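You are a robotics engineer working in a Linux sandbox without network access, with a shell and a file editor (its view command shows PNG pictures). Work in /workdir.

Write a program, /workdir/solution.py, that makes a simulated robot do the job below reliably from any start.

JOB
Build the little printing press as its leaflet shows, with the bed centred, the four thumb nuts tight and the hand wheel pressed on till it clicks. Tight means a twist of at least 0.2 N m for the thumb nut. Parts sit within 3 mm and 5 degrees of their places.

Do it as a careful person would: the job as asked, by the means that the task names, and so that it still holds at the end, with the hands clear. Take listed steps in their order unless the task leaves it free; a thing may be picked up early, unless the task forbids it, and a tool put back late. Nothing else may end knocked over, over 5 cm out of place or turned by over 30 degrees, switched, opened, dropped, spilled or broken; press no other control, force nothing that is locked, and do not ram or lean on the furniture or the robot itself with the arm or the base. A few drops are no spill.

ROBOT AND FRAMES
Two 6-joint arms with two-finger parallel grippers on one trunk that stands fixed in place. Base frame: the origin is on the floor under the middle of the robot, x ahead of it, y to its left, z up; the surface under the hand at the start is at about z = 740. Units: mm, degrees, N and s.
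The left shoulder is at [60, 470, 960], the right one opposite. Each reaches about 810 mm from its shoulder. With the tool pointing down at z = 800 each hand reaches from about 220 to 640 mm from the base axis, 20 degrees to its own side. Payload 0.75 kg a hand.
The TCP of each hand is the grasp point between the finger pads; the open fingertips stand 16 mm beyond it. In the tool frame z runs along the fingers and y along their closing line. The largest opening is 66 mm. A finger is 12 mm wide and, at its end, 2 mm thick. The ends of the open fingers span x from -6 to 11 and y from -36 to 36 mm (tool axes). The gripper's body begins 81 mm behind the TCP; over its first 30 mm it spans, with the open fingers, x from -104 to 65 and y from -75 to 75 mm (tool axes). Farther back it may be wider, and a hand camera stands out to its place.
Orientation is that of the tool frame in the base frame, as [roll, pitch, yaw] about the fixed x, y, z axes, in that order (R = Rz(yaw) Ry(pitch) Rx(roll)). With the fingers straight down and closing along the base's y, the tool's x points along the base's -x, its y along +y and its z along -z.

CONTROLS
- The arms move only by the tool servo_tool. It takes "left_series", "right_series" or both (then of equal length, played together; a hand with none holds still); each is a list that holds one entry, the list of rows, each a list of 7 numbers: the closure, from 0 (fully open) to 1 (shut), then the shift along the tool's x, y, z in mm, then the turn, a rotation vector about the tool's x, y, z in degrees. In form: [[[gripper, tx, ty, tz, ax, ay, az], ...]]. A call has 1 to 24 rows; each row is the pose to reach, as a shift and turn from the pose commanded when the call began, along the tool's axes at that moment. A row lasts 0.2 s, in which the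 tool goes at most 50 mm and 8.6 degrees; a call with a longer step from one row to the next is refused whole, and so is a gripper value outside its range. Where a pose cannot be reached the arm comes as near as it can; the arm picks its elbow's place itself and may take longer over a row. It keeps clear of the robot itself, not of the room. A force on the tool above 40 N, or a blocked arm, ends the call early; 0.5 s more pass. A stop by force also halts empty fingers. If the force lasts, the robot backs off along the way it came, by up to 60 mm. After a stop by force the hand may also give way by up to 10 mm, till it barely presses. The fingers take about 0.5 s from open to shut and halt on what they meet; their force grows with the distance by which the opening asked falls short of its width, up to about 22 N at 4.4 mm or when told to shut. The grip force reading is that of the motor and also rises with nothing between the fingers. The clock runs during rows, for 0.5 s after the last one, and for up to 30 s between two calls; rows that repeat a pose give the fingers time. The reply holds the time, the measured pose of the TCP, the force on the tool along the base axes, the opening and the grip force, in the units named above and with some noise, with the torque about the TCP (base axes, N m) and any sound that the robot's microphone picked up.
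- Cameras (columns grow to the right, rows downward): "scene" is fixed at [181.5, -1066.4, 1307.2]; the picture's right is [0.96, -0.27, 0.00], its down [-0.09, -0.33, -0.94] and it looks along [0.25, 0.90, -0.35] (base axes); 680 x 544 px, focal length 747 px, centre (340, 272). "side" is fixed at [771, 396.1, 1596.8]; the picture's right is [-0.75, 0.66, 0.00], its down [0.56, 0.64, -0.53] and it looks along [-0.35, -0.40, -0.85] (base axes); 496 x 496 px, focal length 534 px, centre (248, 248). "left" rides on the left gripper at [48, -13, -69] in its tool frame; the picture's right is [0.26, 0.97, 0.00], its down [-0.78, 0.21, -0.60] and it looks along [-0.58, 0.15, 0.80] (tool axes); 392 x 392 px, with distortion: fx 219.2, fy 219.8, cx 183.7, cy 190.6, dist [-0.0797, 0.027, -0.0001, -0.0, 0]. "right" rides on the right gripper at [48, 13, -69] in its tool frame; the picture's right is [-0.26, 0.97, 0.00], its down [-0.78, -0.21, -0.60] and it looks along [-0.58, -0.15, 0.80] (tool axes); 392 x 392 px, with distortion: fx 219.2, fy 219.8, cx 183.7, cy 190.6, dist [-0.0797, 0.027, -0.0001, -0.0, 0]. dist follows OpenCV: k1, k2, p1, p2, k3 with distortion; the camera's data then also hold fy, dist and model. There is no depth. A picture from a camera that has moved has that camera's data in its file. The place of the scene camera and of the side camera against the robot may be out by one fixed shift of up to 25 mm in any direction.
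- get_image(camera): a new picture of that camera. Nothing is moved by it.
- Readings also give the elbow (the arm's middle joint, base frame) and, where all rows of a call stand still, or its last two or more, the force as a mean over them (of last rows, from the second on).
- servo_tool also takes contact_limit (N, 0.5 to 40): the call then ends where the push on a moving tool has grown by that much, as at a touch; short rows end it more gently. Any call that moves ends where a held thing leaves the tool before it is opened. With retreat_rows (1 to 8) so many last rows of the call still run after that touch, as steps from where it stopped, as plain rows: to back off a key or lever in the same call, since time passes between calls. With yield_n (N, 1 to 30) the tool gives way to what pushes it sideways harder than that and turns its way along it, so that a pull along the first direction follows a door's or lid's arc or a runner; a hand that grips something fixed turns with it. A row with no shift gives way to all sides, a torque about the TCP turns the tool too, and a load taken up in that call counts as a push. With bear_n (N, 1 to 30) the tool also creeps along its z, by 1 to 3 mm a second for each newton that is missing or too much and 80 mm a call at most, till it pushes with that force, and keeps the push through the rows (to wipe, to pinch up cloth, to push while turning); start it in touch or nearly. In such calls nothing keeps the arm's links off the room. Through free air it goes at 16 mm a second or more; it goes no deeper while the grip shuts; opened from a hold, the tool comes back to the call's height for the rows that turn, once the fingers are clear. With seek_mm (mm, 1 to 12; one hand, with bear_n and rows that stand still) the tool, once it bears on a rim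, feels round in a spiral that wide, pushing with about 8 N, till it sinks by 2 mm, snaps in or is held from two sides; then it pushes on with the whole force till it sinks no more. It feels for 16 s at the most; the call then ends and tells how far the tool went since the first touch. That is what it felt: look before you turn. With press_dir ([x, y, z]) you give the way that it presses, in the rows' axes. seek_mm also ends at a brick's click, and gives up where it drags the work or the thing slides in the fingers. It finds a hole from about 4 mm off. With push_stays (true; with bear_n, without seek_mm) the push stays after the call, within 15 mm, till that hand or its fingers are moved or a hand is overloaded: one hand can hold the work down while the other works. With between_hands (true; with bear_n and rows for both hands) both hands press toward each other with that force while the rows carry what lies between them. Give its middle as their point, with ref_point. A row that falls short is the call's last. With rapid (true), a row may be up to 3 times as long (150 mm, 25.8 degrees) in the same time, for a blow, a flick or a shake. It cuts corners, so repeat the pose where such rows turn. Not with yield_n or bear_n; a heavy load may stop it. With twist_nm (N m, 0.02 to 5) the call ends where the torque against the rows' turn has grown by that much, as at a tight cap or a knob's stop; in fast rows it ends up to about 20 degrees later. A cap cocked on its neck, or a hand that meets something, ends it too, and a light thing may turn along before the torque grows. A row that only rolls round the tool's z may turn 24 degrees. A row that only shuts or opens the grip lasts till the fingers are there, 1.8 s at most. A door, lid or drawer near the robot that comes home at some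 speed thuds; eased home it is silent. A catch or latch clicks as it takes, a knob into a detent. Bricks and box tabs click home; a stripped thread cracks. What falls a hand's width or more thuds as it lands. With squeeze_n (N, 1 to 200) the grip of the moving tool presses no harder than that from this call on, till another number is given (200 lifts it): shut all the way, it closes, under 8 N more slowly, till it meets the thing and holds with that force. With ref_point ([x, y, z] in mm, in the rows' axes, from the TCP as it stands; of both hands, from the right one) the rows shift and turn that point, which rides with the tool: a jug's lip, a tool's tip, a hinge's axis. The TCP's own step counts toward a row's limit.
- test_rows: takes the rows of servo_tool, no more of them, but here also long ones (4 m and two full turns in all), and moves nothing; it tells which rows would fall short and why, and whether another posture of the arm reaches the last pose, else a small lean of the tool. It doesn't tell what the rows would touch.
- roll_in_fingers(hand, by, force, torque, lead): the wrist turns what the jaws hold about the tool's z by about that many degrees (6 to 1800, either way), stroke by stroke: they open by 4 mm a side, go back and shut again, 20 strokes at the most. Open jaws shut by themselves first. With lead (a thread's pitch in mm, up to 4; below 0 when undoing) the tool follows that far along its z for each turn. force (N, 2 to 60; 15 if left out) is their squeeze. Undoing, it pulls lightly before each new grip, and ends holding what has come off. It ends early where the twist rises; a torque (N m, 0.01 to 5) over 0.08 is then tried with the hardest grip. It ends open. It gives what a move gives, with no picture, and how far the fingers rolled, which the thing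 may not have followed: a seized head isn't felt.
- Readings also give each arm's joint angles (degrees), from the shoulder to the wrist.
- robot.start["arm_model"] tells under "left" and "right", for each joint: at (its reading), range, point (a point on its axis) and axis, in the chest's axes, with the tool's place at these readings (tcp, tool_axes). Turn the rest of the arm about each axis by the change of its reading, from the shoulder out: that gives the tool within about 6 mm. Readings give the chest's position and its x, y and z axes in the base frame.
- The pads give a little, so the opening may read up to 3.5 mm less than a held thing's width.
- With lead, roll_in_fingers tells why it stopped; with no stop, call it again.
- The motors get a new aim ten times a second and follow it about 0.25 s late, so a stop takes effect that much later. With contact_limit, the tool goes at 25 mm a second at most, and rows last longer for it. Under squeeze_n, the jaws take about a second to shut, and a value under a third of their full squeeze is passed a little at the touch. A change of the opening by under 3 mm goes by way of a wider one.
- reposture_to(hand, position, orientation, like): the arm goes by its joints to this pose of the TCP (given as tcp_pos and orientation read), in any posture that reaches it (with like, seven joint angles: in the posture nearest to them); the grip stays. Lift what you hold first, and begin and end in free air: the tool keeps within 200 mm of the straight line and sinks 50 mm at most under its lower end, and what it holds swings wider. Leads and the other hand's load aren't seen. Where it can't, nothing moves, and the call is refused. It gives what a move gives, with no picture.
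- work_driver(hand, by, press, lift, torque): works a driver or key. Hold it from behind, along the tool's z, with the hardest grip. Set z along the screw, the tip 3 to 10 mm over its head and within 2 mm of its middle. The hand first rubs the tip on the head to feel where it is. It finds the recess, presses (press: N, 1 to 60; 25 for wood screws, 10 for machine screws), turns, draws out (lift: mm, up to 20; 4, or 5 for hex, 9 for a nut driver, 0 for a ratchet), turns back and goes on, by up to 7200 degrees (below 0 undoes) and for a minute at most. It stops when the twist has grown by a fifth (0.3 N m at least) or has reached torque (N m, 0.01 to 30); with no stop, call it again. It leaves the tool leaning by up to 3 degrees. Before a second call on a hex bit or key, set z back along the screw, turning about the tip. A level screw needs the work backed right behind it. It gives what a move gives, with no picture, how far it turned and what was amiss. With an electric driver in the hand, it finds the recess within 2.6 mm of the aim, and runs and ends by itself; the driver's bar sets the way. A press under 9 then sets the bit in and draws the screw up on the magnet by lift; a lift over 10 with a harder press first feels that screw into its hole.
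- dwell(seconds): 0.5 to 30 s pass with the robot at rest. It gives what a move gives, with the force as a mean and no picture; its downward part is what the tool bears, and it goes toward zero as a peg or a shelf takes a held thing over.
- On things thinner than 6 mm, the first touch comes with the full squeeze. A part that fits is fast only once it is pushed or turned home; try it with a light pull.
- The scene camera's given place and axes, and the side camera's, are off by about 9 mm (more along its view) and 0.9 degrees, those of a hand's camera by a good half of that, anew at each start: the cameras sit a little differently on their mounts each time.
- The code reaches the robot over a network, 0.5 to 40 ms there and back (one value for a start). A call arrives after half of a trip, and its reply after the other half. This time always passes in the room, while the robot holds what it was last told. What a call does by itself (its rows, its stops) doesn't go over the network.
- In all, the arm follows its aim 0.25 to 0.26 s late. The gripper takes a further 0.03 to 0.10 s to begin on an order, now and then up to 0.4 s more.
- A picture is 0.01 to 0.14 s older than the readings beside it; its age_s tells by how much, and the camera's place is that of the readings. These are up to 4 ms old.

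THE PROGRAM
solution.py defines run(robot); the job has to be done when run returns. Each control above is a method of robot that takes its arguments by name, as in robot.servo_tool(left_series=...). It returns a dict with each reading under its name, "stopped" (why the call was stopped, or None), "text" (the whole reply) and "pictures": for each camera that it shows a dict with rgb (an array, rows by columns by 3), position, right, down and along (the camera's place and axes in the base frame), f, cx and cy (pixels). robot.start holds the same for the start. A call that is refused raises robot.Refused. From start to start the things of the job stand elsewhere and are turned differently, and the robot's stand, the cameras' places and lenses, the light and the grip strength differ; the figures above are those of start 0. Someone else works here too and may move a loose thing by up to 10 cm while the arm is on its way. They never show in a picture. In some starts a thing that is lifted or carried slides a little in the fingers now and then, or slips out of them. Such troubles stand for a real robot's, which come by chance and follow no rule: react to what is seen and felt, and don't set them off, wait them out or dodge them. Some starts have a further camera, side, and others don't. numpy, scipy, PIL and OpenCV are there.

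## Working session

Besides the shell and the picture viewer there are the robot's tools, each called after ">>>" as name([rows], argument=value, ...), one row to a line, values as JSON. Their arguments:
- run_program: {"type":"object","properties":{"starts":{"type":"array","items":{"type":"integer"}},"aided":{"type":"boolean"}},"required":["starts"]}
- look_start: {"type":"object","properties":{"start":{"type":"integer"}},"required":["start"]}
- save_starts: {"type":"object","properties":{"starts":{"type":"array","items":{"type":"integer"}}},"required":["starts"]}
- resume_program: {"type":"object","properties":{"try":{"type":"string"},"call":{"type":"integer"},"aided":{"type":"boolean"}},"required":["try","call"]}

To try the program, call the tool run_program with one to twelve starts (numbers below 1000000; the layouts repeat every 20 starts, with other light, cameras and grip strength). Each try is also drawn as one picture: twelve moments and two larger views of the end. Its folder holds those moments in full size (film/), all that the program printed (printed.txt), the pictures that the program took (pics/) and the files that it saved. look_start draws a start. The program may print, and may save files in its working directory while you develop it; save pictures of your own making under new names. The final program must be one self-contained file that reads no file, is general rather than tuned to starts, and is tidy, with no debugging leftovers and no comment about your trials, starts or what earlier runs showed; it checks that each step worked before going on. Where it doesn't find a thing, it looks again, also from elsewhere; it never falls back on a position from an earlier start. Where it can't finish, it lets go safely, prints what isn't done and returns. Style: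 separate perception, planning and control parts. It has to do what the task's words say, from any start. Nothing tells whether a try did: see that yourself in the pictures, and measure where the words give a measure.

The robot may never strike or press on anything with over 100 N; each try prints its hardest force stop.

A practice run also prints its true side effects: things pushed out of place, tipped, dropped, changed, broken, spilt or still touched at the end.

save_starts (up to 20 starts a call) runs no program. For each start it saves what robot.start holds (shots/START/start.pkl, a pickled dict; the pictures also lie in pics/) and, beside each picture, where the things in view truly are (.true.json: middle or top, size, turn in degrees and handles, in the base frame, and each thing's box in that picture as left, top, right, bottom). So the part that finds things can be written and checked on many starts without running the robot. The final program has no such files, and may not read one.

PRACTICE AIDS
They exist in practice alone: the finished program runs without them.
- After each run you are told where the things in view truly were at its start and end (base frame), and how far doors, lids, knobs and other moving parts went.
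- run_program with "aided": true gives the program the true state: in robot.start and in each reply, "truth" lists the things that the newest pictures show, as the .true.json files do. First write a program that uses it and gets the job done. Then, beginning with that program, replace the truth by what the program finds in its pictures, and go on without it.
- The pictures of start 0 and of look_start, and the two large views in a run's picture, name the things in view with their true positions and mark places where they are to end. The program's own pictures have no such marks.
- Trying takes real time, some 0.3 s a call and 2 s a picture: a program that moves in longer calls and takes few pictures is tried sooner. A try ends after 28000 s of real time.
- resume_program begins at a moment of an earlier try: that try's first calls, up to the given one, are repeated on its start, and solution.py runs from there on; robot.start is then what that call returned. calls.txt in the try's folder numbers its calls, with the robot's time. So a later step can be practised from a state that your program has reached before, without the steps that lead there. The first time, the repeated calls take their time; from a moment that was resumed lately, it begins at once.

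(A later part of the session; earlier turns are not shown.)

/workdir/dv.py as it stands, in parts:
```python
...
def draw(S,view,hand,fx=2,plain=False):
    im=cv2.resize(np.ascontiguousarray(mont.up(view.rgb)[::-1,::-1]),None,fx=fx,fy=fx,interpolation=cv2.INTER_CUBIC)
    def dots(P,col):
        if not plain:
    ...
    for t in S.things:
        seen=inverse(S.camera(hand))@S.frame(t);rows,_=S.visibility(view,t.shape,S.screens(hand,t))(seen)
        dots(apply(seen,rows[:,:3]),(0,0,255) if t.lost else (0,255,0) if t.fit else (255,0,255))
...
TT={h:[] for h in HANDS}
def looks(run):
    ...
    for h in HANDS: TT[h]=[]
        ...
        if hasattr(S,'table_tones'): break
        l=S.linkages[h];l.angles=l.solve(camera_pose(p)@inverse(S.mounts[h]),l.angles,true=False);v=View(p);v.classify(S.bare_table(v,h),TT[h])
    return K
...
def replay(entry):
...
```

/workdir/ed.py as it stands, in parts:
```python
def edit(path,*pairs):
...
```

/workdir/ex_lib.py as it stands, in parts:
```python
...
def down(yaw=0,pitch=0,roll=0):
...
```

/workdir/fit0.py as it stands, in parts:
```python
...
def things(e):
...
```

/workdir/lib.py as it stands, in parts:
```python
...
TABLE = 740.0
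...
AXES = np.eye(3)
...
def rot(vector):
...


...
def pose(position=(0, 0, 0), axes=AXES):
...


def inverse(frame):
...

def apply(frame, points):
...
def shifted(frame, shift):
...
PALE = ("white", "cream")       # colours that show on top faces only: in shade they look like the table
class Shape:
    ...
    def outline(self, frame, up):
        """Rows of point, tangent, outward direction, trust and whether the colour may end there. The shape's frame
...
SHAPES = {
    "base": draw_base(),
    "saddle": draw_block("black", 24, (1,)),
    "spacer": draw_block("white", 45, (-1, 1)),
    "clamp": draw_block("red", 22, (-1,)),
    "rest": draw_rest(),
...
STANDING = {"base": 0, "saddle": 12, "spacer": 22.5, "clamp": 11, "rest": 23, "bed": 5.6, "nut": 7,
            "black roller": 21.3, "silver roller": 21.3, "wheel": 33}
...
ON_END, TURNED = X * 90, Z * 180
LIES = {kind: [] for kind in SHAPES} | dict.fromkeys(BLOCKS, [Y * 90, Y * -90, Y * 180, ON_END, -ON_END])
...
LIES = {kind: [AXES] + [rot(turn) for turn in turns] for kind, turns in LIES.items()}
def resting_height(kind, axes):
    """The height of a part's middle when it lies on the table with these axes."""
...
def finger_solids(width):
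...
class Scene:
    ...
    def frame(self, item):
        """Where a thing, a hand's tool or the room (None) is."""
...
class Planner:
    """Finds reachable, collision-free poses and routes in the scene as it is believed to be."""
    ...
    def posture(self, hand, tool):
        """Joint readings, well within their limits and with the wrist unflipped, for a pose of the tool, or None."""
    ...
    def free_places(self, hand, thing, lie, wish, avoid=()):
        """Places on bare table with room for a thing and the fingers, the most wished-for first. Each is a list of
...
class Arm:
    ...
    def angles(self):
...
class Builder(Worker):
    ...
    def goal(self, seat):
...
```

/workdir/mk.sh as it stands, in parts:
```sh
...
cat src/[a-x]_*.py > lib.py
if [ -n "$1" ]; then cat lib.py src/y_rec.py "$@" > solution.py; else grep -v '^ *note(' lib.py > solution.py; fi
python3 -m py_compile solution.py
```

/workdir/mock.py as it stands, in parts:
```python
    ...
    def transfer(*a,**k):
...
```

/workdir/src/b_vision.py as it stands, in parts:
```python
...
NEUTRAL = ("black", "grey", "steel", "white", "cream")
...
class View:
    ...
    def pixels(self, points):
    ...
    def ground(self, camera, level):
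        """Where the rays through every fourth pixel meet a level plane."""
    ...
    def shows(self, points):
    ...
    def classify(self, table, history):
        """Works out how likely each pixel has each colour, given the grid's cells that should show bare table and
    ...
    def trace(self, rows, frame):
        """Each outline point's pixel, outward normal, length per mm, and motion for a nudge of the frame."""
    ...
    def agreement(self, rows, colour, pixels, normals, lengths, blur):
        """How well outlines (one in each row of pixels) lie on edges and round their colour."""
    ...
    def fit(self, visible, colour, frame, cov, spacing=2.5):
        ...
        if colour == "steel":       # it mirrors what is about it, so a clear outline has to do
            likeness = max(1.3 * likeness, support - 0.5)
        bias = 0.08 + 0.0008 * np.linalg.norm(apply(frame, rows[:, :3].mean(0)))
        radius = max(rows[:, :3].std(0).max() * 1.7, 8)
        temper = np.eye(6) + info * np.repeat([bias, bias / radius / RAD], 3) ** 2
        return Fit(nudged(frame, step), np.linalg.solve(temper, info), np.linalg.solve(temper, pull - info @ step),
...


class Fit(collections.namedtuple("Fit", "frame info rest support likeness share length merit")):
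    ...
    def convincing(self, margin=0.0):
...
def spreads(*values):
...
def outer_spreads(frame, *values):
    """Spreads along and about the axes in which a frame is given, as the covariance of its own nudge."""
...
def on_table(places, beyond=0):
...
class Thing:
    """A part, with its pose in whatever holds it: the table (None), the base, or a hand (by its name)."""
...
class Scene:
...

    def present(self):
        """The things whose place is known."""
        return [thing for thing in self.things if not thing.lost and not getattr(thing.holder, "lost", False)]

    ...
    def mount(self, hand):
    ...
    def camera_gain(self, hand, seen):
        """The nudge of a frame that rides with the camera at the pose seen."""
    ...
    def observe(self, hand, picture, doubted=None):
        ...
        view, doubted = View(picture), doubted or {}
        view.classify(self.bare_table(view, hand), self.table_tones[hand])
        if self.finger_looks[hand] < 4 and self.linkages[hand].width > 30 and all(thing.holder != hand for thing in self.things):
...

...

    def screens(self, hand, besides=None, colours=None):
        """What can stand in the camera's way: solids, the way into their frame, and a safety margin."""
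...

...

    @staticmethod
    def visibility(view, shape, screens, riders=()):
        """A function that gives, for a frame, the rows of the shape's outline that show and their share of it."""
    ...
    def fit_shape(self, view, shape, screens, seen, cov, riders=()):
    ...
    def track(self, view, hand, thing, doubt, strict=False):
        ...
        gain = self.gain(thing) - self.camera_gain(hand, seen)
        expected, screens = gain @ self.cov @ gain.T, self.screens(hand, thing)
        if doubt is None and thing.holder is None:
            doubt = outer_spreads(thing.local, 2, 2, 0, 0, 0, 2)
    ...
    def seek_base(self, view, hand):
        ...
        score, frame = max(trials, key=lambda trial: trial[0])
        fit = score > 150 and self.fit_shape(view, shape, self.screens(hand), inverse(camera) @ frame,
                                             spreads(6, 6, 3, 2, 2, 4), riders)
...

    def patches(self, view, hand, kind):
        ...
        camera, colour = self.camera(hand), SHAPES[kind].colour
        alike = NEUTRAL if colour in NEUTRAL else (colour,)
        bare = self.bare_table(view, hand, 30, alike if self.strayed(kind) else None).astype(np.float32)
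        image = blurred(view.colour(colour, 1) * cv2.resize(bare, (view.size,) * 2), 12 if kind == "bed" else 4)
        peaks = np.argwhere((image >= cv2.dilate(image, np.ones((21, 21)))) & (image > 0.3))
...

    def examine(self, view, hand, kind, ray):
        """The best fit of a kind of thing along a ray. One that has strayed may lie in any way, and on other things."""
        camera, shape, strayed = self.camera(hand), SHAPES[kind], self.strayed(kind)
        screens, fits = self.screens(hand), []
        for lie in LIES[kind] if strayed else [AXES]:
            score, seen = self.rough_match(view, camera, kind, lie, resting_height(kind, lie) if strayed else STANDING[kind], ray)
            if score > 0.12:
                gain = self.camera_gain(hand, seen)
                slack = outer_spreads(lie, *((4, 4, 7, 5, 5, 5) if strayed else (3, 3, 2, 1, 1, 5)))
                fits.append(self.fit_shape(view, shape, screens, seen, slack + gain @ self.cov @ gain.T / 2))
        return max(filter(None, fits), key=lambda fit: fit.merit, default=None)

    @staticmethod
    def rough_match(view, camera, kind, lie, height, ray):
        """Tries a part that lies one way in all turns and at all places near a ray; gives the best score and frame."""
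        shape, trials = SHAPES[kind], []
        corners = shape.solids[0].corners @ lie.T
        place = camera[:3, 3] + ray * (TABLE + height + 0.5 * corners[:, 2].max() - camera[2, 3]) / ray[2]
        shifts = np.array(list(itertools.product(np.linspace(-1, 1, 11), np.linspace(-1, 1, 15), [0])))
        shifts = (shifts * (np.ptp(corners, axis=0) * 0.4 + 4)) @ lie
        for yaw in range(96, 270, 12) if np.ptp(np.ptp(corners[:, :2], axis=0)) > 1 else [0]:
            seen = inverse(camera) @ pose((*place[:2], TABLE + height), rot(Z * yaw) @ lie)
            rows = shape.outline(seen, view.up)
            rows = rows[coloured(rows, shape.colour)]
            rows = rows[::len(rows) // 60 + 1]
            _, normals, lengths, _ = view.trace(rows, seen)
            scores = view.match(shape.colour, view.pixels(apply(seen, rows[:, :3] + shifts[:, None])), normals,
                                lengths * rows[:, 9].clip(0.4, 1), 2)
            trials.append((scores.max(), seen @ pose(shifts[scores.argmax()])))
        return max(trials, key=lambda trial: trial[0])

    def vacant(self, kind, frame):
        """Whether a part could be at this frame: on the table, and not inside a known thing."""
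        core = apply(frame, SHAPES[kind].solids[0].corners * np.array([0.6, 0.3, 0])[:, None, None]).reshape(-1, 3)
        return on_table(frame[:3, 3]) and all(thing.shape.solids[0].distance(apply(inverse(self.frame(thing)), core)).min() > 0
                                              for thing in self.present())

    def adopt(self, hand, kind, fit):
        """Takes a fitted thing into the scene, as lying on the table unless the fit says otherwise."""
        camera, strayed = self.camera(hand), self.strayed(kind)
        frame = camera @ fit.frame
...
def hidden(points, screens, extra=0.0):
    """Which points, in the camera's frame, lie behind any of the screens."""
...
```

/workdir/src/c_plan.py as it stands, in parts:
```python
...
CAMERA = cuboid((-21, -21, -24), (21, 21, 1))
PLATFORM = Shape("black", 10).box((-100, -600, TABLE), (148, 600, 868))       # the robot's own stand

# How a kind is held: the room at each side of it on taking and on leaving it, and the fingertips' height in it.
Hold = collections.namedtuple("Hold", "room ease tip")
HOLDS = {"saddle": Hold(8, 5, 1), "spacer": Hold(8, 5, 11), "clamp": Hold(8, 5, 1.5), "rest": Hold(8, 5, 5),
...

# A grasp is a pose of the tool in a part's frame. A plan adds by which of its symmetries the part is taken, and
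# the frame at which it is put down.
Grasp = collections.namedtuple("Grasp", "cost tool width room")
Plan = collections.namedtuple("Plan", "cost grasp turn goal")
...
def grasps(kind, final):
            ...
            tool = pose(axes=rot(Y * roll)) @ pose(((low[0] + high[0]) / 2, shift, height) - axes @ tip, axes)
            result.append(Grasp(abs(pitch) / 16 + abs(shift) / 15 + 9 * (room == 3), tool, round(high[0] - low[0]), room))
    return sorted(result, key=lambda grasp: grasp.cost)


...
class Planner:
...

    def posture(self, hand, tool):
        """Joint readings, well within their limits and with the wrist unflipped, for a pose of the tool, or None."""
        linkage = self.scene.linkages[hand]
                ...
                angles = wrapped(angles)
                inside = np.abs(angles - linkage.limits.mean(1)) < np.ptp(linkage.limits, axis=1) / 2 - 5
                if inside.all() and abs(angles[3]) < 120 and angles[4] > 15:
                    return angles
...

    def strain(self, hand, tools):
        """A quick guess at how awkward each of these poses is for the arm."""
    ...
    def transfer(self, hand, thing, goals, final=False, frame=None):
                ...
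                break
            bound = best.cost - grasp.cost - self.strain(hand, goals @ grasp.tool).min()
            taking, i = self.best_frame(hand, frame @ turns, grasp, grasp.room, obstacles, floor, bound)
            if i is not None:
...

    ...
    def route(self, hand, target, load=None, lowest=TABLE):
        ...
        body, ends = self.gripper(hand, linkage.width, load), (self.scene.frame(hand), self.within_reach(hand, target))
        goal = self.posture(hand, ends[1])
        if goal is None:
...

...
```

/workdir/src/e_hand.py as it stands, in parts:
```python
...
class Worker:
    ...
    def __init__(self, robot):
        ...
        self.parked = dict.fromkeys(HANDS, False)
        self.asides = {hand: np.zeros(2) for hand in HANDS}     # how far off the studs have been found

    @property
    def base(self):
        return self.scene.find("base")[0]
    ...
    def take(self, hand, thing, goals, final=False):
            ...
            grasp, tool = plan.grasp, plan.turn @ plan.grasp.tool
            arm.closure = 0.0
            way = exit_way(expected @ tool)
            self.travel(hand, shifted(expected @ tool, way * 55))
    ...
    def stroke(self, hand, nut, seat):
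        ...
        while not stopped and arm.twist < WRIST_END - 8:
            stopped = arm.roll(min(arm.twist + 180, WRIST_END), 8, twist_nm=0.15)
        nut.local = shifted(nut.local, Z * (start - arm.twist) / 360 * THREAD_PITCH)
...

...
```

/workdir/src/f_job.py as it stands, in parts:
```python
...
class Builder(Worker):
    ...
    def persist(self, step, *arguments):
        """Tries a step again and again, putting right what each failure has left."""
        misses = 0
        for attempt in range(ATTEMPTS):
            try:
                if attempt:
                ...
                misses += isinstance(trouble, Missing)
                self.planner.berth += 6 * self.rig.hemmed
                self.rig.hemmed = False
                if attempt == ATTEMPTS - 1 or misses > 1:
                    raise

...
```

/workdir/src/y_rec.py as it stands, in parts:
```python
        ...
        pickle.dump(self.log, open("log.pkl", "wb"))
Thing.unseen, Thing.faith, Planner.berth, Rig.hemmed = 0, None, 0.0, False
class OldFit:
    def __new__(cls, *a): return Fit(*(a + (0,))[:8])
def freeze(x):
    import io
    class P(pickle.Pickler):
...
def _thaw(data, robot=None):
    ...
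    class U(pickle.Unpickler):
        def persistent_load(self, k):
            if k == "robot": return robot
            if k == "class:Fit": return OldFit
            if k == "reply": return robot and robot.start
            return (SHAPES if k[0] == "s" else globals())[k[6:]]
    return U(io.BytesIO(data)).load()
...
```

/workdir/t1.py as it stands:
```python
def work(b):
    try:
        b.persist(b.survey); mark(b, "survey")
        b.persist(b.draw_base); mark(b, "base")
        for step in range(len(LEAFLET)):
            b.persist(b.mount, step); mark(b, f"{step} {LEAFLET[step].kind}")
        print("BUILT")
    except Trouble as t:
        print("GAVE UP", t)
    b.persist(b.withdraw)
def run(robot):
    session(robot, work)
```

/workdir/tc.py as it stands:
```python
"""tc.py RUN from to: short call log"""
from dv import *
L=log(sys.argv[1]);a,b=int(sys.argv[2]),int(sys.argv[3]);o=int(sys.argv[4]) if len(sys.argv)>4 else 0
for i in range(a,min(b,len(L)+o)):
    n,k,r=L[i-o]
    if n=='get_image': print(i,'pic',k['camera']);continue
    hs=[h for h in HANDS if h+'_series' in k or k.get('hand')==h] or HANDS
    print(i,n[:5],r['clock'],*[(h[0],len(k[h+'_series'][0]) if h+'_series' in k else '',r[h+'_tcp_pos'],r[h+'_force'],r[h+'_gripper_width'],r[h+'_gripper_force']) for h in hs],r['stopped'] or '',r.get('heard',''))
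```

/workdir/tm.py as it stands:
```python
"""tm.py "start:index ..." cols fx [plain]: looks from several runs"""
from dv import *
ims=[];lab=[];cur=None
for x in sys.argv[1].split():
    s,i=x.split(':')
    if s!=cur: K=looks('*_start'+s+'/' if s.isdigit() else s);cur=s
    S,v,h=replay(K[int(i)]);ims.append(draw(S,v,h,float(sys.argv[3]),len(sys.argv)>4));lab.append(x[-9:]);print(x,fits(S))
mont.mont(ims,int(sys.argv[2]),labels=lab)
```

```bash
cd /workdir && python tc.py 025_start79 378 392 | cut -c1-220; echo; python tc.py 025_start78 568 579 | cut -c1-220; grep -B3 -A2 "slid off" runs/025_start{78,81,83,88,89}/notes.txt | cut -c1-170
```

```text
378 servo 544.1 ('l', 18, [565.9, 277.0, 812.2], [-15.8, 5.3, 1.3], 66.0, 0.1)  
379 pic left
380 servo 545.8 ('l', 3, [567.8, 279.0, 786.5], [1.8, -1.5, 3.7], 66.0, 0.0)  
381 pic left
382 servo 547.0 ('l', 1, [567.5, 279.2, 784.9], [-8.3, 2.2, 2.0], 66.0, 0.2)  
383 servo 548.8 ('l', 6, [566.3, 278.8, 756.9], [-4.8, 2.2, 4.2], 66.0, 0.1)  
384 servo 549.5 ('l', 1, [566.8, 278.2, 759.6], [-13.9, 4.8, 2.4], 66.0, 0.0)  
385 servo 551.0 ('l', 1, [567.7, 277.6, 760.4], [9.7, -1.9, 4.2], 57.3, 32.9)  
386 servo 552.4 ('l', 4, [567.9, 277.0, 791.9], [14.6, -4.8, -9.5], 57.3, 33.4)  
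387 pic left
388 servo 557.7 ('l', 20, [320.1, 11.4, 904.0], [0.4, -3.0, 1.3], 0.0, 24.2) stopped in row 20 (left hand): the held thing left the tool; the commanded pose is now the measured one 
389 servo 558.5 ('l', 1, [320.7, 11.6, 903.8], [1.3, -3.2, 0.0], 0.0, 24.6)  
390 servo 559.4 ('l', 1, [320.9, 11.4, 903.8], [0.4, -2.4, 1.9], 29.8, 0.2)  
391 servo 560.1 ('l', 1, [321.0, 11.9, 909.1], [1.7, -3.6, -6.1], 29.8, 0.1)  

568 servo 803.1 ('l', 1, [315.2, 75.6, 868.7], [5.6, -6.4, 0.3], 25.4, 20.0)  
569 servo 810.8 ('l', 23, [315.1, 76.1, 868.2], [5.0, -6.2, -0.5], 25.4, 19.7)  
570 servo 816.9 ('l', 20, [315.2, 75.7, 868.0], [2.2, -5.0, -2.2], 25.4, 19.5)  
571 servo 817.8 ('l', 1, [315.0, 76.0, 868.1], [5.5, -8.9, -3.2], 42.4, 0.1)  
572 servo 821.5 ('l', 16, [314.7, 76.6, 868.7], [4.2, -7.8, -2.7], 42.4, 0.1)  
573 pic left
574 servo 823.1 ('l', 1, [315.1, 76.8, 867.5], [8.5, -12.6, -1.5], 42.4, 0.1)  
575 servo 824.0 ('l', 1, [314.7, 77.0, 866.9], [5.1, -8.3, 0.7], 25.5, 19.7)  
576 servo 831.9 ('l', 23, [315.1, 75.6, 866.9], [3.3, -4.4, -2.1], 25.4, 20.3)  
577 servo 835.9 ('l', 20, [330.1, 83.8, 869.0], [-2.2, 2.7, -1.4], 0.0, 15.4) stopped in row 14 (left hand): the held thing left the tool; the commanded pose is now the measured one 
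578 servo 836.8 ('l', 1, [330.2, 83.9, 869.1], [-0.4, 1.0, -0.9], 30.3, 0.0)  
runs/025_start78/notes.txt-   stroke -168 165 [-0.1  0.1  2.9] -0.03 25.6 
runs/025_start78/notes.txt-   stroke -170 164 [-0.1  0.   1.9] 0.05 25.4 
runs/025_start78/notes.txt-   stroke -167 107 [-0.1  0.   1. ] 0.03 0.0 stopped in row 14 (left hand): the held thing left the tool;
runs/025_start78/notes.txt:TROUBLE the fingers slid off the nut 835.9
runs/025_start78/notes.txt-   stroke -168 -156 [-0.1  0.   1.2] -0.05 25.5 stopped in row 3 (left hand): the torque grew by the amount 
runs/025_start78/notes.txt-   wring [0.26, 0.19, 0.17, 0.15, 0.08, 0.05, 0.06] None
--
runs/025_start78/notes.txt-   stroke -163 164 [-0.2 -0.4  2.6] 0.06 25.5 
runs/025_start78/notes.txt-   stroke -160 165 [-0.2 -0.4  1.8] 0.04 25.6 
runs/025_start78/notes.txt-   stroke -158 93 [-0.2 -0.4  0.9] -0.23 19.4 stopped in row 11 (right hand): the torque grew by the amoun
runs/025_start78/notes.txt:TROUBLE the fingers slid off the nut 1190.2
runs/025_start78/notes.txt-   stroke -167 -164 [-0.2 -0.3  1. ] -0.06 26.2 stopped in row 3 (right hand): the torque grew by the amount
runs/025_start78/notes.txt-   wring [0.28, 0.34, 0.21, 0.15, 0.18, 0.14, 0.2] None
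--
runs/025_start81/notes.txt-   stroke -165 165 [-0.2 -0.5  3.1] 0.06 26.2 
runs/025_start81/notes.txt-   stroke -169 165 [-0.2 -0.5  1.8] 0.07 25.6 
runs/025_start81/notes.txt-   stroke -168 84 [-0.3 -0.6  0.5] -0.03 0.3 stopped in row 12 (left hand): the torque grew by the amount
runs/025_start81/notes.txt:TROUBLE the fingers slid off the nut 987.0
runs/025_start81/notes.txt-   stroke -168 -151 [-0.3 -0.6  0.6] -0.15 25.6 stopped in row 3 (left hand): the torque grew by the amount 
runs/025_start81/notes.txt-   wring [0.29, 0.28, 0.24, 0.16, 0.16, 0.19, 0.13] None
--
runs/025_start83/notes.txt-   stroke -163 164 [-0.7 -0.4  2.9] 0.07 25.3 
runs/025_start83/notes.txt-   stroke -166 165 [-0.8 -0.4  1.7] 0.04 25.4 
runs/025_start83/notes.txt-   stroke -166 87 [-0.8 -0.5  0.8] -0.19 20.7 stopped in row 11 (left hand): the torque grew by the amount
runs/025_start83/notes.txt:TROUBLE the fingers slid off the nut 898.1
runs/025_start83/notes.txt-   stroke -166 -163 [-0.8 -0.5  0.9] -0.27 26.0 stopped in row 2 (left hand): the torque grew by the amount 
runs/025_start83/notes.txt-   wring [0.38, 0.42] None
--
runs/025_start88/notes.txt-   stroke -166 164 [-0.4 -0.2  3.2] 0.05 25.7 
runs/025_start88/notes.txt-   stroke -165 165 [-0.4 -0.3  1.8] 0.08 25.9 
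runs/025_start88/notes.txt-   stroke -162 136 [-0.4 -0.4  0.8] 0.0 0.0 stopped in row 17 (left hand): the held thing left the tool;
runs/025_start88/notes.txt:TROUBLE the fingers slid off the nut 953.5
runs/025_start88/notes.txt-   stroke -165 -161 [-0.4 -0.3  1. ] -0.29 25.5 stopped in row 3 (left hand): the torque grew by the amount 
runs/025_start88/notes.txt-   wring [0.26, 0.24, 0.21, 0.24, 0.07, 0.22, 0.3] None
--
runs/025_start89/notes.txt-   stroke -154 164 [-0.4 -0.3  3.3] 0.07 26.2 
runs/025_start89/notes.txt-   stroke -152 165 [-0.4 -0.4  2.3] 0.03 25.4 
runs/025_start89/notes.txt-   stroke -164 148 [-0.4 -0.4  1.1] 0.02 14.7 stopped in row 19 (left hand): the torque grew by the amount
runs/025_start89/notes.txt:TROUBLE the fingers slid off the nut 918.4
runs/025_start89/notes.txt-   stroke -165 -161 [-0.4 -0.4  1.6] -0.27 25.5 stopped in row 3 (left hand): the torque grew by the amount 
runs/025_start89/notes.txt-   wring [0.36, 0.34, 0.28, 0.28, 0.13, 0.08, 0.08] None
```

```bash
cd /workdir && for r in 024_start68 024_start70 024_start73 024_start74 024_start76 025_start78 025_start80 025_start81 025_start83 025_start86 025_start87 025_start88 025_start89; do echo "$r: $(grep -E "wring|^tight" runs/$r/notes.txt | sed -e 's/ None//; s/   wring //; s/0\.//g; s/, / /g' -e 's/^tight \([0-9]*\) .*/T|/' | tr '\n' ' ')"; done | cut -c1-330; sed -n 1,200p runs/025_start80/notes.txt | grep -E "stroke" | head -24 | cut -c1-120
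```

```text
024_start68: [44] T| [26 3 22 16 09 18 29] [25 33 25 2 1 12 2] T| [35 4 32 3 24 18 17] T| [34 28 21 25 15 13 06] T| 
024_start70: [3 41] T| [24 17 08 04 19 29 37] T| [3 32 46] T| [33 42] T| 
024_start73: [23 19 15 08 18 29 35] T| [31 22 26 22 2 17 21] [3 22 12 03 18 27 3] [31 29 13 1 1 23 29] T| [18 26 34 45] T| [36 34 24 23 16 19 36] T| 
024_start74: [12 26 21 16 13 13 22] [32 24 26 18 1 18 24] T| [13 23 38 44] T| [17 11 23 34 35 36 34] T| [32 39 39 3 26 21 15] T| 
024_start76: [34 51] T| [26 3 33 38 42] T| [33 4 59] T| [19 29 38 41] T| 
025_start78: [28 29 28 26 25 23 11] [2 31 33 25 22 23 17] T| [26 19 17 15 08 05 06] [32 24 23 07 03 -03 24] T| [21 16 06 2 26 35 31] T| [28 34 21 15 18 14 2] T| 
025_start80: [34 26 23 33 19 03 23] T| [13 06 15 3 36 48] T| [21 18 12 06 12 25 35] T| [22 35 36 44] T| 
025_start81: [27 15 2 11 08 16 23] [15 08 05 22 3 35 31] T| [29 28 24 16 16 19 13] [34 37 22 16 13 12 1] T| [19 24 33 23 19 17 15] T| [14 24 31 36 41] T| 
025_start83: [21 31 34 42] T| [38 42] T| [15 04 18 28 38 4 44] T| [31 43] T| 
025_start86: [32 3 22 14 15 27 3] [27 24 16 11 19 28 4] T| [21 2 24 24 14 23 24] [34 32 36 35 14 23 03] T| [46] T| [41] T| 
025_start87: [34 46] T| [3 37 41] T| [32 42] T| [14 21 33 38 43] T| 
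025_start88: [26 24 21 24 07 22 3] [31 27 17 16 08 22 28] T| [32 2 1 04 21 35 41] T| [16 1 04 15 21 3 42] T| [24 22 22 21 16 22 35] T| 
025_start89: [36 34 28 28 13 08 08] T| [12 27 28 32 5] T| [16 16 16 18 18 22 3] [22 17 14 11 13 22 32] T| [18 17 16 13 22 22 3] [28 26 21 14 17 11 1] [24 29 23 22 21 21 04] T| 
   stroke -165 164 [0.  0.1 8.7] 0.09 26.0 
   stroke -163 165 [0.  0.1 7. ] 0.01 25.7 
   stroke -165 164 [-0.1  0.1  5.7] 0.05 25.3 
   stroke -162 164 [-0.1  0.1  4.5] 0.1 25.1 
   stroke -161 165 [-0.1  0.1  3.3] 0.03 25.7 
   stroke -165 165 [-0.1  0.1  2.1] -0.01 25.4 
   stroke -165 50 [-0.1  0.   1.3] -0.2 25.5 stopped in row 6 (left hand): the torque grew by the amount 
   stroke -164 164 [0.1 0.  8.2] 0.07 25.5 
   stroke -162 165 [-0.1 -0.2  6.2] 0.03 25.2 
   stroke -165 165 [-0.2 -0.3  4.9] -0.01 25.3 
   stroke -161 165 [-0.2 -0.3  3.7] 0.03 25.1 
   stroke -162 164 [-0.2 -0.4  2.9] 0.11 25.2 
   stroke -163 165 [-0.3 -0.4  1.7] 0.08 25.5 
   stroke -164 41 [-0.3 -0.4  0.9] -0.13 25.6 stopped in row 4 (left hand): the torque grew by the amount 
   stroke -164 164 [-0.1  0.1  7.7] 0.0 26.0 
   stroke -166 164 [-0.1  0.1  6.8] 0.05 25.6 
   stroke -166 164 [-0.1  0.   5.6] 0.04 25.4 
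   stroke -165 165 [-0.1  0.   4.5] 0.07 25.7 
   stroke -165 165 [-0.   0.   3.4] 0.05 25.2 
   stroke -165 165 [-0.  -0.   2.3] 0.09 25.4 
   stroke -165 13 [-0.  -0.   1.5] -0.08 25.3 stopped in row 23 (right hand): the torque grew by the amoun
   stroke -160 165 [-0.2  0.   7.9] 0.0 25.3 
   stroke -164 164 [-0.1 -0.2  6.3] 0.08 24.9 
   stroke -165 165 [-0.1 -0.3  4.9] -0.03 25.0 
```

```bash
cd /workdir && cat > z.py <<'E'
from dv import *
K=looks('025_start85')
S,v,h=replay(K[74]);P=Planner(S)
t=[t for t in S.things if t.kind=='spacer' and t.holder is None][0];print(t.lost,S.frame(t).round(2))
L=S.linkages['right'];print(L.limits)
for frames in P.free_places('right',t,rot(ON_END),(350,-220)):
    p=P.transfer('right',t,frames)
    if p:
        tool=p.goal@p.grasp.tool;print(round(p.cost,1),tool[:3,3],tool[:3,2]*100,[P.posture('right',shifted(tool,Z*z)) for z in (0,15,35,55)], P.posture('right',S.frame(t)@p.turn@p.grasp.tool))
E
python z.py; cat mock.py
```

```text
False [[   0.    -1.    -0.   395.6]
 [   0.    -0.     1.  -144.6]
 [  -1.    -0.     0.   749.9]
 [   0.     0.     0.     1. ]]
[[-175.  175.]
 [-104.   70.]
 [   2.  178.]
 [-175.  175.]
 [-105.  126.]
 [-175.  175.]]
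5.2 [ 330.9 -190.9  798.9] [-65.  -54.5 -53. ] [array([ 43.4,  63.3,  54.6,   6.2, 120.8,   1.1]), None, None, None] [ 55.9  33.6 112.  -60.5  29.3 106.4]
4.9 [ 315.9 -250.9  798.9] [-65.  -54.5 -53. ] [array([ 39.7,  53.4,  76. ,   2.5, 109.5,  -2.8]), array([ 39.7,  51.4,  76.6,   2.5, 110.9,  -2.8]), array([ 39.7,  49. ,  77.1,   2.5, 112.9,  -2.8]), array([ 39.7,  46.6,  77.3,   2.5, 115. ,  -2.8])] [ 55.9  33.6 112.  -60.5  29.3 106.4]
5.0 [ 270.9 -205.9  798.9] [-65.  -54.5 -53. ] [array([ 46.9,  53.2,  76.4,   8.9, 108.9,   3. ]), array([ 46.9,  51.2,  77. ,   9. , 110.3,   3.2]), array([ 46.9,  48.7,  77.5,   9.1, 112.3,   3.4]), array([ 46.9,  46.4,  77.7,   9.2, 114.4,   3.7])] [ 55.9  33.6 112.  -60.5  29.3 106.4]
"""mock.py START [tip...]: runs the job's planning and control on believed truth, with a perfect arm"""
from dv import *
import traceback
QUIET=True
def note(*a):
    if not QUIET or a[0] in('TROUBLE','DROPPED'): print(*a)
    elif a[0]=='pick': print(a[1][0]+':'+str(a[2])+(f'/{a[5]}' if a[5] else '')+(f'w{a[6]}' if a[2].kind in BLOCKS and a[6]!=20 else ''),end=' ',flush=True)
import dv;dv.note=note
GOOD=Fit(np.eye(4),None,None,1,1,1,1000,1)
def make(n):
    start=pickle.load(open(f'shots/{n}/start.pkl','rb'))
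    class R: pass
    R.start=start;R.Refused=type('Refused',(Exception,),{})
    b=Builder(R);S=b.scene
    T={}
    for f in glob.glob(f'shots/{n}/**/*.true.json',recursive=True):
        d=json.load(open(f));d=d if isinstance(d,list) else d['things']
        for t in d:
            if 'centre' in t: T[t['name'],tuple(np.round(t['centre']))]=t
    for k,F in truths(T.values())+[('wheel',pose((552,-230,773),rot(Z*180)))]:
        if k in ROUND: S.stands.append(F[:3,3])
        if k=='base' and abs(wrapped(heading(F[:3,0])+90))>45: F=F@pose(axes=rot(Z*180))
        S.put(S.add(k),None,F,np.eye(6))
    b.clock=0;b.last=None;b.warn=set()
    tr=b.planner.transfer
    def transfer(*a,**k):
        p=tr(*a,**k)
        if p: b.last=p
        return p
    b.planner.transfer=transfer
    def send(moves,**o):
        stopped=None
        for arm,(rows,cmd) in moves.items():
            O=arm.linkage.links(arm.command)[0];prev=np.zeros(6)
            for r in rows:
                r=np.array(r[1:]);d=offset(nudged(np.eye(4),prev),nudged(np.eye(4),r));prev=r
                assert np.linalg.norm(d[:3])<=50 and (np.linalg.norm(d[3:])<=8.6 or np.abs(d[:5]).max()<1e-6 and abs(d[5])<=24),d
            assert len(rows)<=24
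            w=OPENING*(1-arm.closure)
            if arm.closure==1:
                tip=apply(arm.tool,TIP);L=b.load(arm.hand)
                near=min(S.things,key=lambda t:t.shape.body.distance(apply(inverse(S.frame(t)),tip[None]))-3*(t.kind=='nut'))
                w=L.grasp.width if L else 8 if near.kind=='base' else 26 if near.kind=='nut' else b.last.grasp.width
                if 'twist_nm' in o and near.local[2,3]<115: stopped='torque'
            arm.linkage.width=w
            q0=arm.angles;arm.command=cmd;arm.linkage.angles=cmd-arm.SAG-arm.sense*arm.PLAY if np.abs(cmd-arm.SAG-arm.sense*arm.PLAY-q0).max()>0.01 else q0
            if sys._getframe(2).f_code.co_name=='press_on': arm.linkage.angles=q0;b.rig.snapped=True
            lim=arm.linkage.limits
            assert (arm.angles>lim[:,0]).all() and (arm.angles<lim[:,1]).all(),arm.angles
            tip=apply(arm.tool,TIP)
            for t in S.things:
                if t.kind=='base' and any(f.name in('draw_base','release') for f in traceback.extract_stack()): continue
                if t.holder in HANDS or t.shape.body.distance(apply(inverse(S.frame(t)),tip[None]))<3: continue
                F=S.frame(t);g,low=b.planner.gap(b.planner.gripper(arm.hand,w),arm.tool,[(t.shape.body,inverse(F),apply(F,t.shape.skeleton))])
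                who=[f.name for f in traceback.extract_stack()[-6:-1]]
                if (g<1.5 or low<TABLE) and (t,who[0]) not in b.warn: b.warn.add((t,who[0]));print('   NEAR',arm.hand,t,round(g,1),round(low,1),who)
        b.clock+=0.5+0.2*len(rows)
        b.rig.reply={'clock':round(b.clock),'heard':'click','left_force':0,'right_force':0,'left_moment':[0,0,.45],'right_moment':[0,0,.45]}
        return stopped
    b.rig.send=send
    def look(hand,doubted=None):
        b.clock+=1.5
        for t in S.things: t.fit=GOOD;t.lost=False
    b.look=look
    return b
def tip(b,kind,turn,i=0):
    t=b.scene.find(kind)[i];A=t.local[:3,:3]@rot(turn);p=t.local[:2,3]+((-70,0) if kind=='wheel' else 0);t.local=pose((*p,TABLE+resting_height(kind,rot(turn))),A)
def job(b,steps=range(16)):
    b.persist(b.draw_base)
    b.base.local=pose((326,12,TABLE),rot(Z*-98))
    for s in steps: b.persist(b.mount,s)
    b.persist(b.withdraw)
if __name__=='__main__':
    for n in eval(sys.argv[1]):
        t0=time.time();b=make(n);print('=====',n,b.scene.missing())
        if len(sys.argv)>2: exec(sys.argv[2])
        try: job(b)
        except Trouble as t: print('GAVE UP',t)
        print('clock',round(b.clock),'cpu',round(time.time()-t0))
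```

```bash
cd /workdir && cp -r src src_025 && (OMP_NUM_THREADS=1 python mock.py "range(0,10)" > v/mock_a.txt 2>&1 & OMP_NUM_THREADS=1 python mock.py "range(10,20)" > v/mock_b.txt 2>&1; wait); cat v/mock_a.txt v/mock_b.txt > v/mock_old.txt; cut -c1-260 v/mock_old.txt | head -12
```

```text
===== 0 []
l:saddle r:saddle l:nut r:nut/20 l:saddle/8 r:saddle r:black roller/18 l:rest r:rest l:spacer r:spacer l:clamp l:nut l:bed r:silver roller/34 l:clamp r:clamp l:nut l:nut r:nut r:nut/16 r:nut r:wheel clock 1189 cpu 50
===== 1 []
l:spacer l:saddle r:saddle r:nut/20 l:saddle r:saddle r:black roller/24 l:rest r:rest l:spacer r:spacer l:bed/16 r:silver roller/34 l:clamp r:clamp l:nut l:nut r:nut r:nut r:wheel clock 1106 cpu 54
===== 2 []
l:spacer r:saddle/16 r:clamp r:nut/20 l:saddle r:saddle r:black roller/24 l:rest r:rest l:spacer r:spacer l:nut/8 l:nut l:bed r:silver roller/34 l:clamp r:clamp l:nut l:nut r:nut r:nut/16 r:nut r:wheel clock 1181 cpu 50
===== 3 []
r:saddle r:nut/20 l:saddle r:saddle r:black roller/24 l:rest r:rest l:spacer r:spacer l:nut l:nut l:bed r:silver roller/34 l:clamp r:clamp l:nut l:nut r:nut r:nut r:wheel clock 1114 cpu 44
===== 4 []
l:spacer r:saddle l:saddle/24 r:saddle r:black roller/18 l:rest r:rest l:spacer r:spacer l:bed/32 r:silver roller/34 l:clamp r:clamp l:nut l:nut r:nut r:nut/16 r:nut r:wheel clock 1084 cpu 39
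===== 5 []
l:saddle r:saddle l:saddle r:saddle r:black roller/24 l:rest r:rest l:spacer r:spacer l:bed r:silver roller/34 l:clamp r:clamp l:nut l:nut r:nut r:nut/16 r:nut r:wheel clock 1071 cpu 38
```

```bash
cd /workdir && cat ed.py && cat > e_.py <<'E'
from ed import edit
edit('src/c_plan.py',
('''    def posture(self, hand, tool):
        """Joint readings, well within their limits and with the wrist unflipped, for a pose of the tool, or None."""''',
'''    def posture(self, hand, tool, spare=11):
        """Joint readings for a pose of the tool, with the wrist unflipped and so many degrees to spare, or None."""'''),
('''axis=1) / 2 - 5
                if inside.all() and abs(angles[3]) < 120 and angles[4] > 15:''',
'''axis=1) / 2 - spare
                if inside.all() and abs(angles[3]) < 130 - spare and angles[4] > 7 + spare:'''),
('goal = self.posture(hand, ends[1])','goal = self.posture(hand, ends[1], 2)'),
('''the robot's own stand

    def obstacles''','''the robot's own stand
        self.failures = collections.Counter()       # how often each grasp has been tried in vain in this step

    def obstacles'''),
('''Grasp = collections.namedtuple("Grasp", "cost tool width room")''','''Grasp = collections.namedtuple("Grasp", "cost tool width room manner")'''),
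('''            result.append(Grasp(abs(pitch) / 16 + abs(shift) / 15 + 9 * (room == 3), tool, round(high[0] - low[0]), room))
''','''            cost = abs(pitch) / 16 + abs(shift) / 15 + 9 * (room == 3)
            result.append(Grasp(cost, tool, round(high[0] - low[0]), room, (kind, final, roll, round(pitch / 17))))
'''),
('''            bound = best.cost - grasp.cost - self.strain(hand, goals @ grasp.tool).min()
''','''            grasp = grasp._replace(cost=grasp.cost + 3 * max(self.failures[grasp.manner] - 1, 0))
            bound = best.cost - grasp.cost - self.strain(hand, goals @ grasp.tool).min()
'''),
('''# A grasp is a pose of the tool in a part's frame. A plan adds by which of its symmetries the part is taken, and
# the frame at which it is put down.''','''# A grasp is a pose of the tool in a part's frame; those of one manner are much alike. A plan adds by which of its
# symmetries the part is taken, and the frame at which it is put down.'''),
)
edit('src/e_hand.py',
('''            arm.closure = 0.0
            way = exit_way''','''            arm.closure, self.manner = 0.0, grasp.manner
            way = exit_way'''),
('''have been found

''','''have been found
        self.manner = None      # of the grasp that was tried last

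'''),
('twist_nm=0.15)','twist_nm=0.11)'),
)
edit('src/f_job.py',
('''        misses = 0
        for attempt''','''        misses = 0
        self.planner.failures.clear()
        for attempt'''),
('''                self.planner.berth += 6 * self.rig.hemmed
                self.rig.hemmed = False
''','''                self.planner.berth += 6 * self.rig.hemmed
                self.planner.failures[self.manner] += 1
                self.rig.hemmed, self.manner = False, None
'''),
)
edit('src/b_vision.py',
('''            likeness = max(1.3 * likeness, support - 0.5)
''','''            likeness = max(1.3 * likeness, support - 0.5)
        elif colour in PALE:
            likeness = max(likeness, support - 0.62)
'''),
)
edit('src/y_rec.py',('Thing.unseen, Thing.faith','Worker.manner, Planner.failures = None, collections.Counter()\nThing.unseen, Thing.faith'),
('''            if k == "class:Fit": return OldFit
''','''            if k == "class:Fit": return OldFit
            if k == "class:Grasp": return OldGrasp
'''),
('def freeze(x):','''class OldGrasp:
    def __new__(cls, *a): return Grasp(*(a + (0,))[:5])
def freeze(x):'''))
E
python e_.py && ./mk.sh t1.py && cat tcl.py mont.py
```

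```text
def edit(path,*pairs):
    s=open(path).read()
    for a,b in pairs:
        if isinstance(a,tuple):
            i=s.index(a[0]);j=s.index(a[1],i) if a[1] else len(s);s=s[:i]+b+s[j:]
        else:
            assert a in s,(path,a)
            s=s.replace(a,b,1)
    open(path,'w').write(s)
"""tcl.py "start:index ...": picture, table mask and colour classes"""
from dv import *
ims=[];lab=[]
COL={'table':(200,170,120),'shade':(120,100,70),'cream':(255,240,170),'white':(255,255,255),'grey':(120,140,220),'black':(0,0,0),'brown':(110,50,20),'green':(0,140,90),'red':(220,0,0),'yellow':(255,200,0)}
for x in sys.argv[1].split():
    s,i=x.split(':');K=looks('023_start'+s if len(s)==2 else s);n,h,p,data=K[int(i)];S,d=thaw(data)
    c0=View.classify;m=[]
    def cl(self,t,*a): m.append(t);return c0(self,t,*a)
    View.classify=cl;v=S.observe(h,p,d);View.classify=c0
    print(x,fits(S))
    im=sum(v.colours[k,0][...,None]*np.array(c,float) for k,c in COL.items())
    mk=cv2.resize(m[0].astype(np.uint8),(392,392),interpolation=0);im[(mk>0)&(np.indices((392,392)).sum(0)%6==0)]=(255,0,255)
    ims+=[draw(S,v,h,1.3),np.ascontiguousarray(cv2.resize(im.clip(0,255).astype(np.uint8)[::-1,::-1,::-1],None,fx=1.3,fy=1.3))];lab+=[x,'']
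mont.mont(ims,4,labels=lab)
import cv2,numpy as np,pickle,sys
def mont(ims,cols,out='v/a.png',fx=1.0,labels=None):
    ims=[cv2.resize(i,None,fx=fx,fy=fx,interpolation=cv2.INTER_CUBIC) for i in ims]
    H=max(i.shape[0] for i in ims);W=max(i.shape[1] for i in ims)
    rows=-(-len(ims)//cols);o=np.zeros((rows*H,cols*W,3),np.uint8)
    for k,i in enumerate(ims):
        i=i.copy()
        if labels is not None: cv2.putText(i,str(labels[k]),(3,16),0,.55,(0,255,255),1)
        o[k//cols*H:k//cols*H+i.shape[0],k%cols*W:k%cols*W+i.shape[1]]=i
    cv2.imwrite(out,o)
def up(rgb,gain=True):
    im=rgb[::-1,::-1,::-1] if rgb.shape[0]==392 else rgb[:,:,::-1]
    im=im.astype(np.float32)
    if gain: im=255*(np.clip(im/np.percentile(im,99.5),0,1))**.75
    return np.ascontiguousarray(im.astype(np.uint8))
if __name__=='__main__':
    L=pickle.load(open(sys.argv[1]+'/log.pkl','rb'));P=[e for e in L if e['kind']=='pic']
    idx=eval(sys.argv[2]) if len(sys.argv)>2 else range(len(P))
    idx=[i for i in idx if i<len(P)]
    mont([up(P[i]['pic']['rgb']) for i in idx],int(sys.argv[3]) if len(sys.argv)>3 else 5,fx=float(sys.argv[4]) if len(sys.argv)>4 else 1,labels=idx)
```

```bash
cd /workdir && cat > e_.py <<'E'
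from ed import edit
edit('src/b_vision.py',
(('    def examine(self','    @staticmethod\n    def rough_match'),'''    def examine(self, view, hand, kind, ray):
        """The best fit of a kind of thing along a ray. One that has strayed may lie in any way, and on other things."""
        camera, shape, strayed = self.camera(hand), SHAPES[kind], self.strayed(kind)
        screens, fits = self.screens(hand), []

        def refine(seen, slack):
            gain = self.camera_gain(hand, seen)
            fit = self.fit_shape(view, shape, screens, seen, slack + gain @ self.cov @ gain.T / 2)
            if fit and (not strayed or self.vacant(kind, camera @ fit.frame)):
                fits.append(fit)

        for lie in LIES[kind] if strayed else [AXES]:
            score, seen = self.rough_match(view, camera, kind, lie, resting_height(kind, lie) if strayed else STANDING[kind], ray)
            if score > 0.12:
                refine(seen, outer_spreads(lie, *((4, 4, 7, 5, 5, 5) if strayed else (3, 3, 2, 1, 1, 5))))
        if strayed and np.linalg.norm(ray) < 330 and self.crowded(camera[:3, 3] + np.outer((0.5, 0.75, 1), ray)) and not any(
                fit.convincing(0.25) for fit in fits):
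            for seen in self.tumbled(view, camera, kind, ray):
                refine(seen, spreads(4, 4, 4, 6, 6, 6))
        return max(fits, key=lambda fit: fit.merit, default=None)

    def crowded(self, places):
        """Whether there is anything near these places for a part to come to rest on."""
        return any(np.linalg.norm(places[:, :2] - self.frame(thing)[:2, 3], axis=1).min() < (150 if thing.kind == "base" else 80)
                   for thing in self.present() if thing.holder is None)

    @staticmethod
    def tumbled(view, camera, kind, ray):
        """The likeliest frames, in the camera's, for a part that lies near a ray at any height and aslant."""
        shape, draw, trials = SHAPES[kind], view.random.normal, []
        size = np.ptp(shape.solids[0].corners, axis=0)

        def attempt(seen, spread, blur):
            rows = shape.outline(seen, view.up)
            rows = rows[::len(rows) // 50 + 1]
            _, normals, lengths, _ = view.trace(rows, seen)
            shifts = draw(size=(60, 3)) * spread
            scores = view.agreement(rows, shape.colour, view.pixels(apply(seen, rows[:, :3] + shifts[:, None])), normals, lengths, blur)
            return scores.max() * lengths.mean() ** 0.3, seen @ pose(shifts[scores.argmax()])

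        for lie in itertools.islice(itertools.cycle(LIES[kind]), 900):
            place = camera[:3, 3] + ray * (TABLE + view.random.uniform(10, 105) - camera[2, 3]) / ray[2]
            axes = rot(draw(size=3) * (14, 14, 0)) @ rot(Z * view.random.uniform(0, 360)) @ lie
            trials.append(attempt(inverse(camera) @ pose(place, axes), size / 5 + 3, 4))
        for count, spread, blur in ((30, 1, 4), (20, 0.7, 4), (12, 0.5, 2), (8, 0.3, 2)):
            trials.sort(key=lambda trial: -trial[0])
            trials = [max((attempt(pose(seen[:3, 3] * draw(1, 0.08 * spread), seen[:3, :3] @ rot(draw(size=3) * 8 * spread)),
                                   4 * spread, blur) for _ in range(12)), key=lambda trial: trial[0]) for _, seen in trials[:count]]
        return [seen for _, seen in trials]

'''),
('''        alike = NEUTRAL if colour in NEUTRAL else (colour,)
        bare = self.bare_table(view, hand, 30, alike if self.strayed(kind) else None).astype(np.float32)
''','''        covers = [thing for thing in self.present() if not self.strayed(kind) or thing.shape.colour == colour
                  or thing.fit and colour in NEUTRAL and thing.shape.colour in NEUTRAL]
        bare = self.bare_table(view, hand, 30, covers).astype(np.float32)
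'''),
(('    def screens(self','    @staticmethod\n    def visibility'),'''    def screens(self, hand, things):
        """The fingers and these things, as they stand in the camera's way: solids, the way into their frame, and a
        safety margin."""
        camera = self.camera(hand)
        return [(finger_solids(self.linkages[hand].width), self.mount(hand), 1.2)] + [
            (thing.shape.solids, inverse(self.frame(thing)) @ camera, 0.8) for thing in things]

    def bare_table(self, view, hand, beyond, covers):
        """The cells of the picture's grid that look at the table and at none of the things that cover it."""
        camera = self.camera(hand)
        places = view.ground(camera, TABLE)
        points = apply(inverse(camera), places.reshape(-1, 3))
        bare = on_table(places, beyond).ravel() & view.shows(points)
        bare[bare] = ~hidden(points[bare], self.screens(hand, covers), 2)
        return bare.reshape(places.shape[:2])

'''),
('view.classify(self.bare_table(view, hand),','view.classify(self.bare_table(view, hand, 0, self.present()),'),
('self.screens(hand, thing)\n','self.screens(hand, self.present(thing))\n'),
('self.fit_shape(view, shape, self.screens(hand), inverse','self.fit_shape(view, shape, self.screens(hand, self.present()), inverse'),
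('screens, fits = self.screens(hand), []','screens, fits = self.screens(hand, self.present()), []'),
('''    def present(self):
        """The things whose place is known."""
        return [thing for thing in self.things if not thing.lost and not getattr(thing.holder, "lost", False)]''',
'''    def present(self, besides=None):
        """The things whose place is known."""
        return [thing for thing in self.things if not (thing is besides or thing.lost or getattr(thing.holder, "lost", False))]'''),
)
edit('dv.py',('S.screens(hand,t)','S.screens(hand,S.present(t))'),('v.classify(S.bare_table(v,h),TT[h])','v.classify(S.bare_table(v,h,0,S.present()),TT[h])'))
E
python e_.py && ./mk.sh t1.py && time python tm.py "79:92 79:93 79:94 79:95 79:96 79:97 79:98 79:99" 4 1 | cut -c1-200
```

```text
79:92 base:0.72/0.25 spacer*:0.98/0.75 bed:0.95/0.57 wheel:0.87/0.62 nut:0.95/0.86 nut:0.94/0.80 clamp:0.93/0.77 spacer*:0.93/0.40 silver:0.69/0.39
79:93 base:0.69/0.54 spacer*:0.84/0.31 clamp:1.00/0.82 bed:0.89/0.61 nut:0.97/0.84 spacer*:0.94/0.46 saddle*:0.98/0.22 silver:0.73/0.26
79:94 base:0.80/0.71 spacer*:1.00/0.65 bed:0.98/0.55 nut:0.94/0.83 nut:0.97/0.75 spacer*:0.94/0.48
79:95 base:0.84/0.69 spacer*:0.88/0.48 clamp:1.00/0.79 bed:1.00/0.55 wheel:0.80/0.62 nut:0.97/0.84 nut:0.88/0.80 clamp:0.95/0.80 spacer*:0.96/0.58
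79:96 base:0.85/0.64 spacer*:0.71/0.26 bed:1.00/0.57 nut:0.95/0.84 nut:0.98/0.83 clamp:0.88/0.83 spacer*:1.00/0.64
79:97 base:0.73/0.58 spacer*:0.89/0.34 nut:0.86/0.83 bed? nut:0.90/0.86 nut:0.96/0.75 clamp:0.99/0.81
79:98 base:0.93/0.80 spacer*:0.95/0.71 clamp:1.00/0.76 bed?
79:99 base:0.64/0.50 spacer*:1.00/0.84 bed? wheel:0.90/0.60 nut:0.93/0.84 nut:0.90/0.78 clamp:1.00/0.83 spacer*:0.99/0.53 saddle*:0.72/0.31 silver:0.65/0.40
real	0m50.321s
user	0m55.903s
sys	0m0.457s
```

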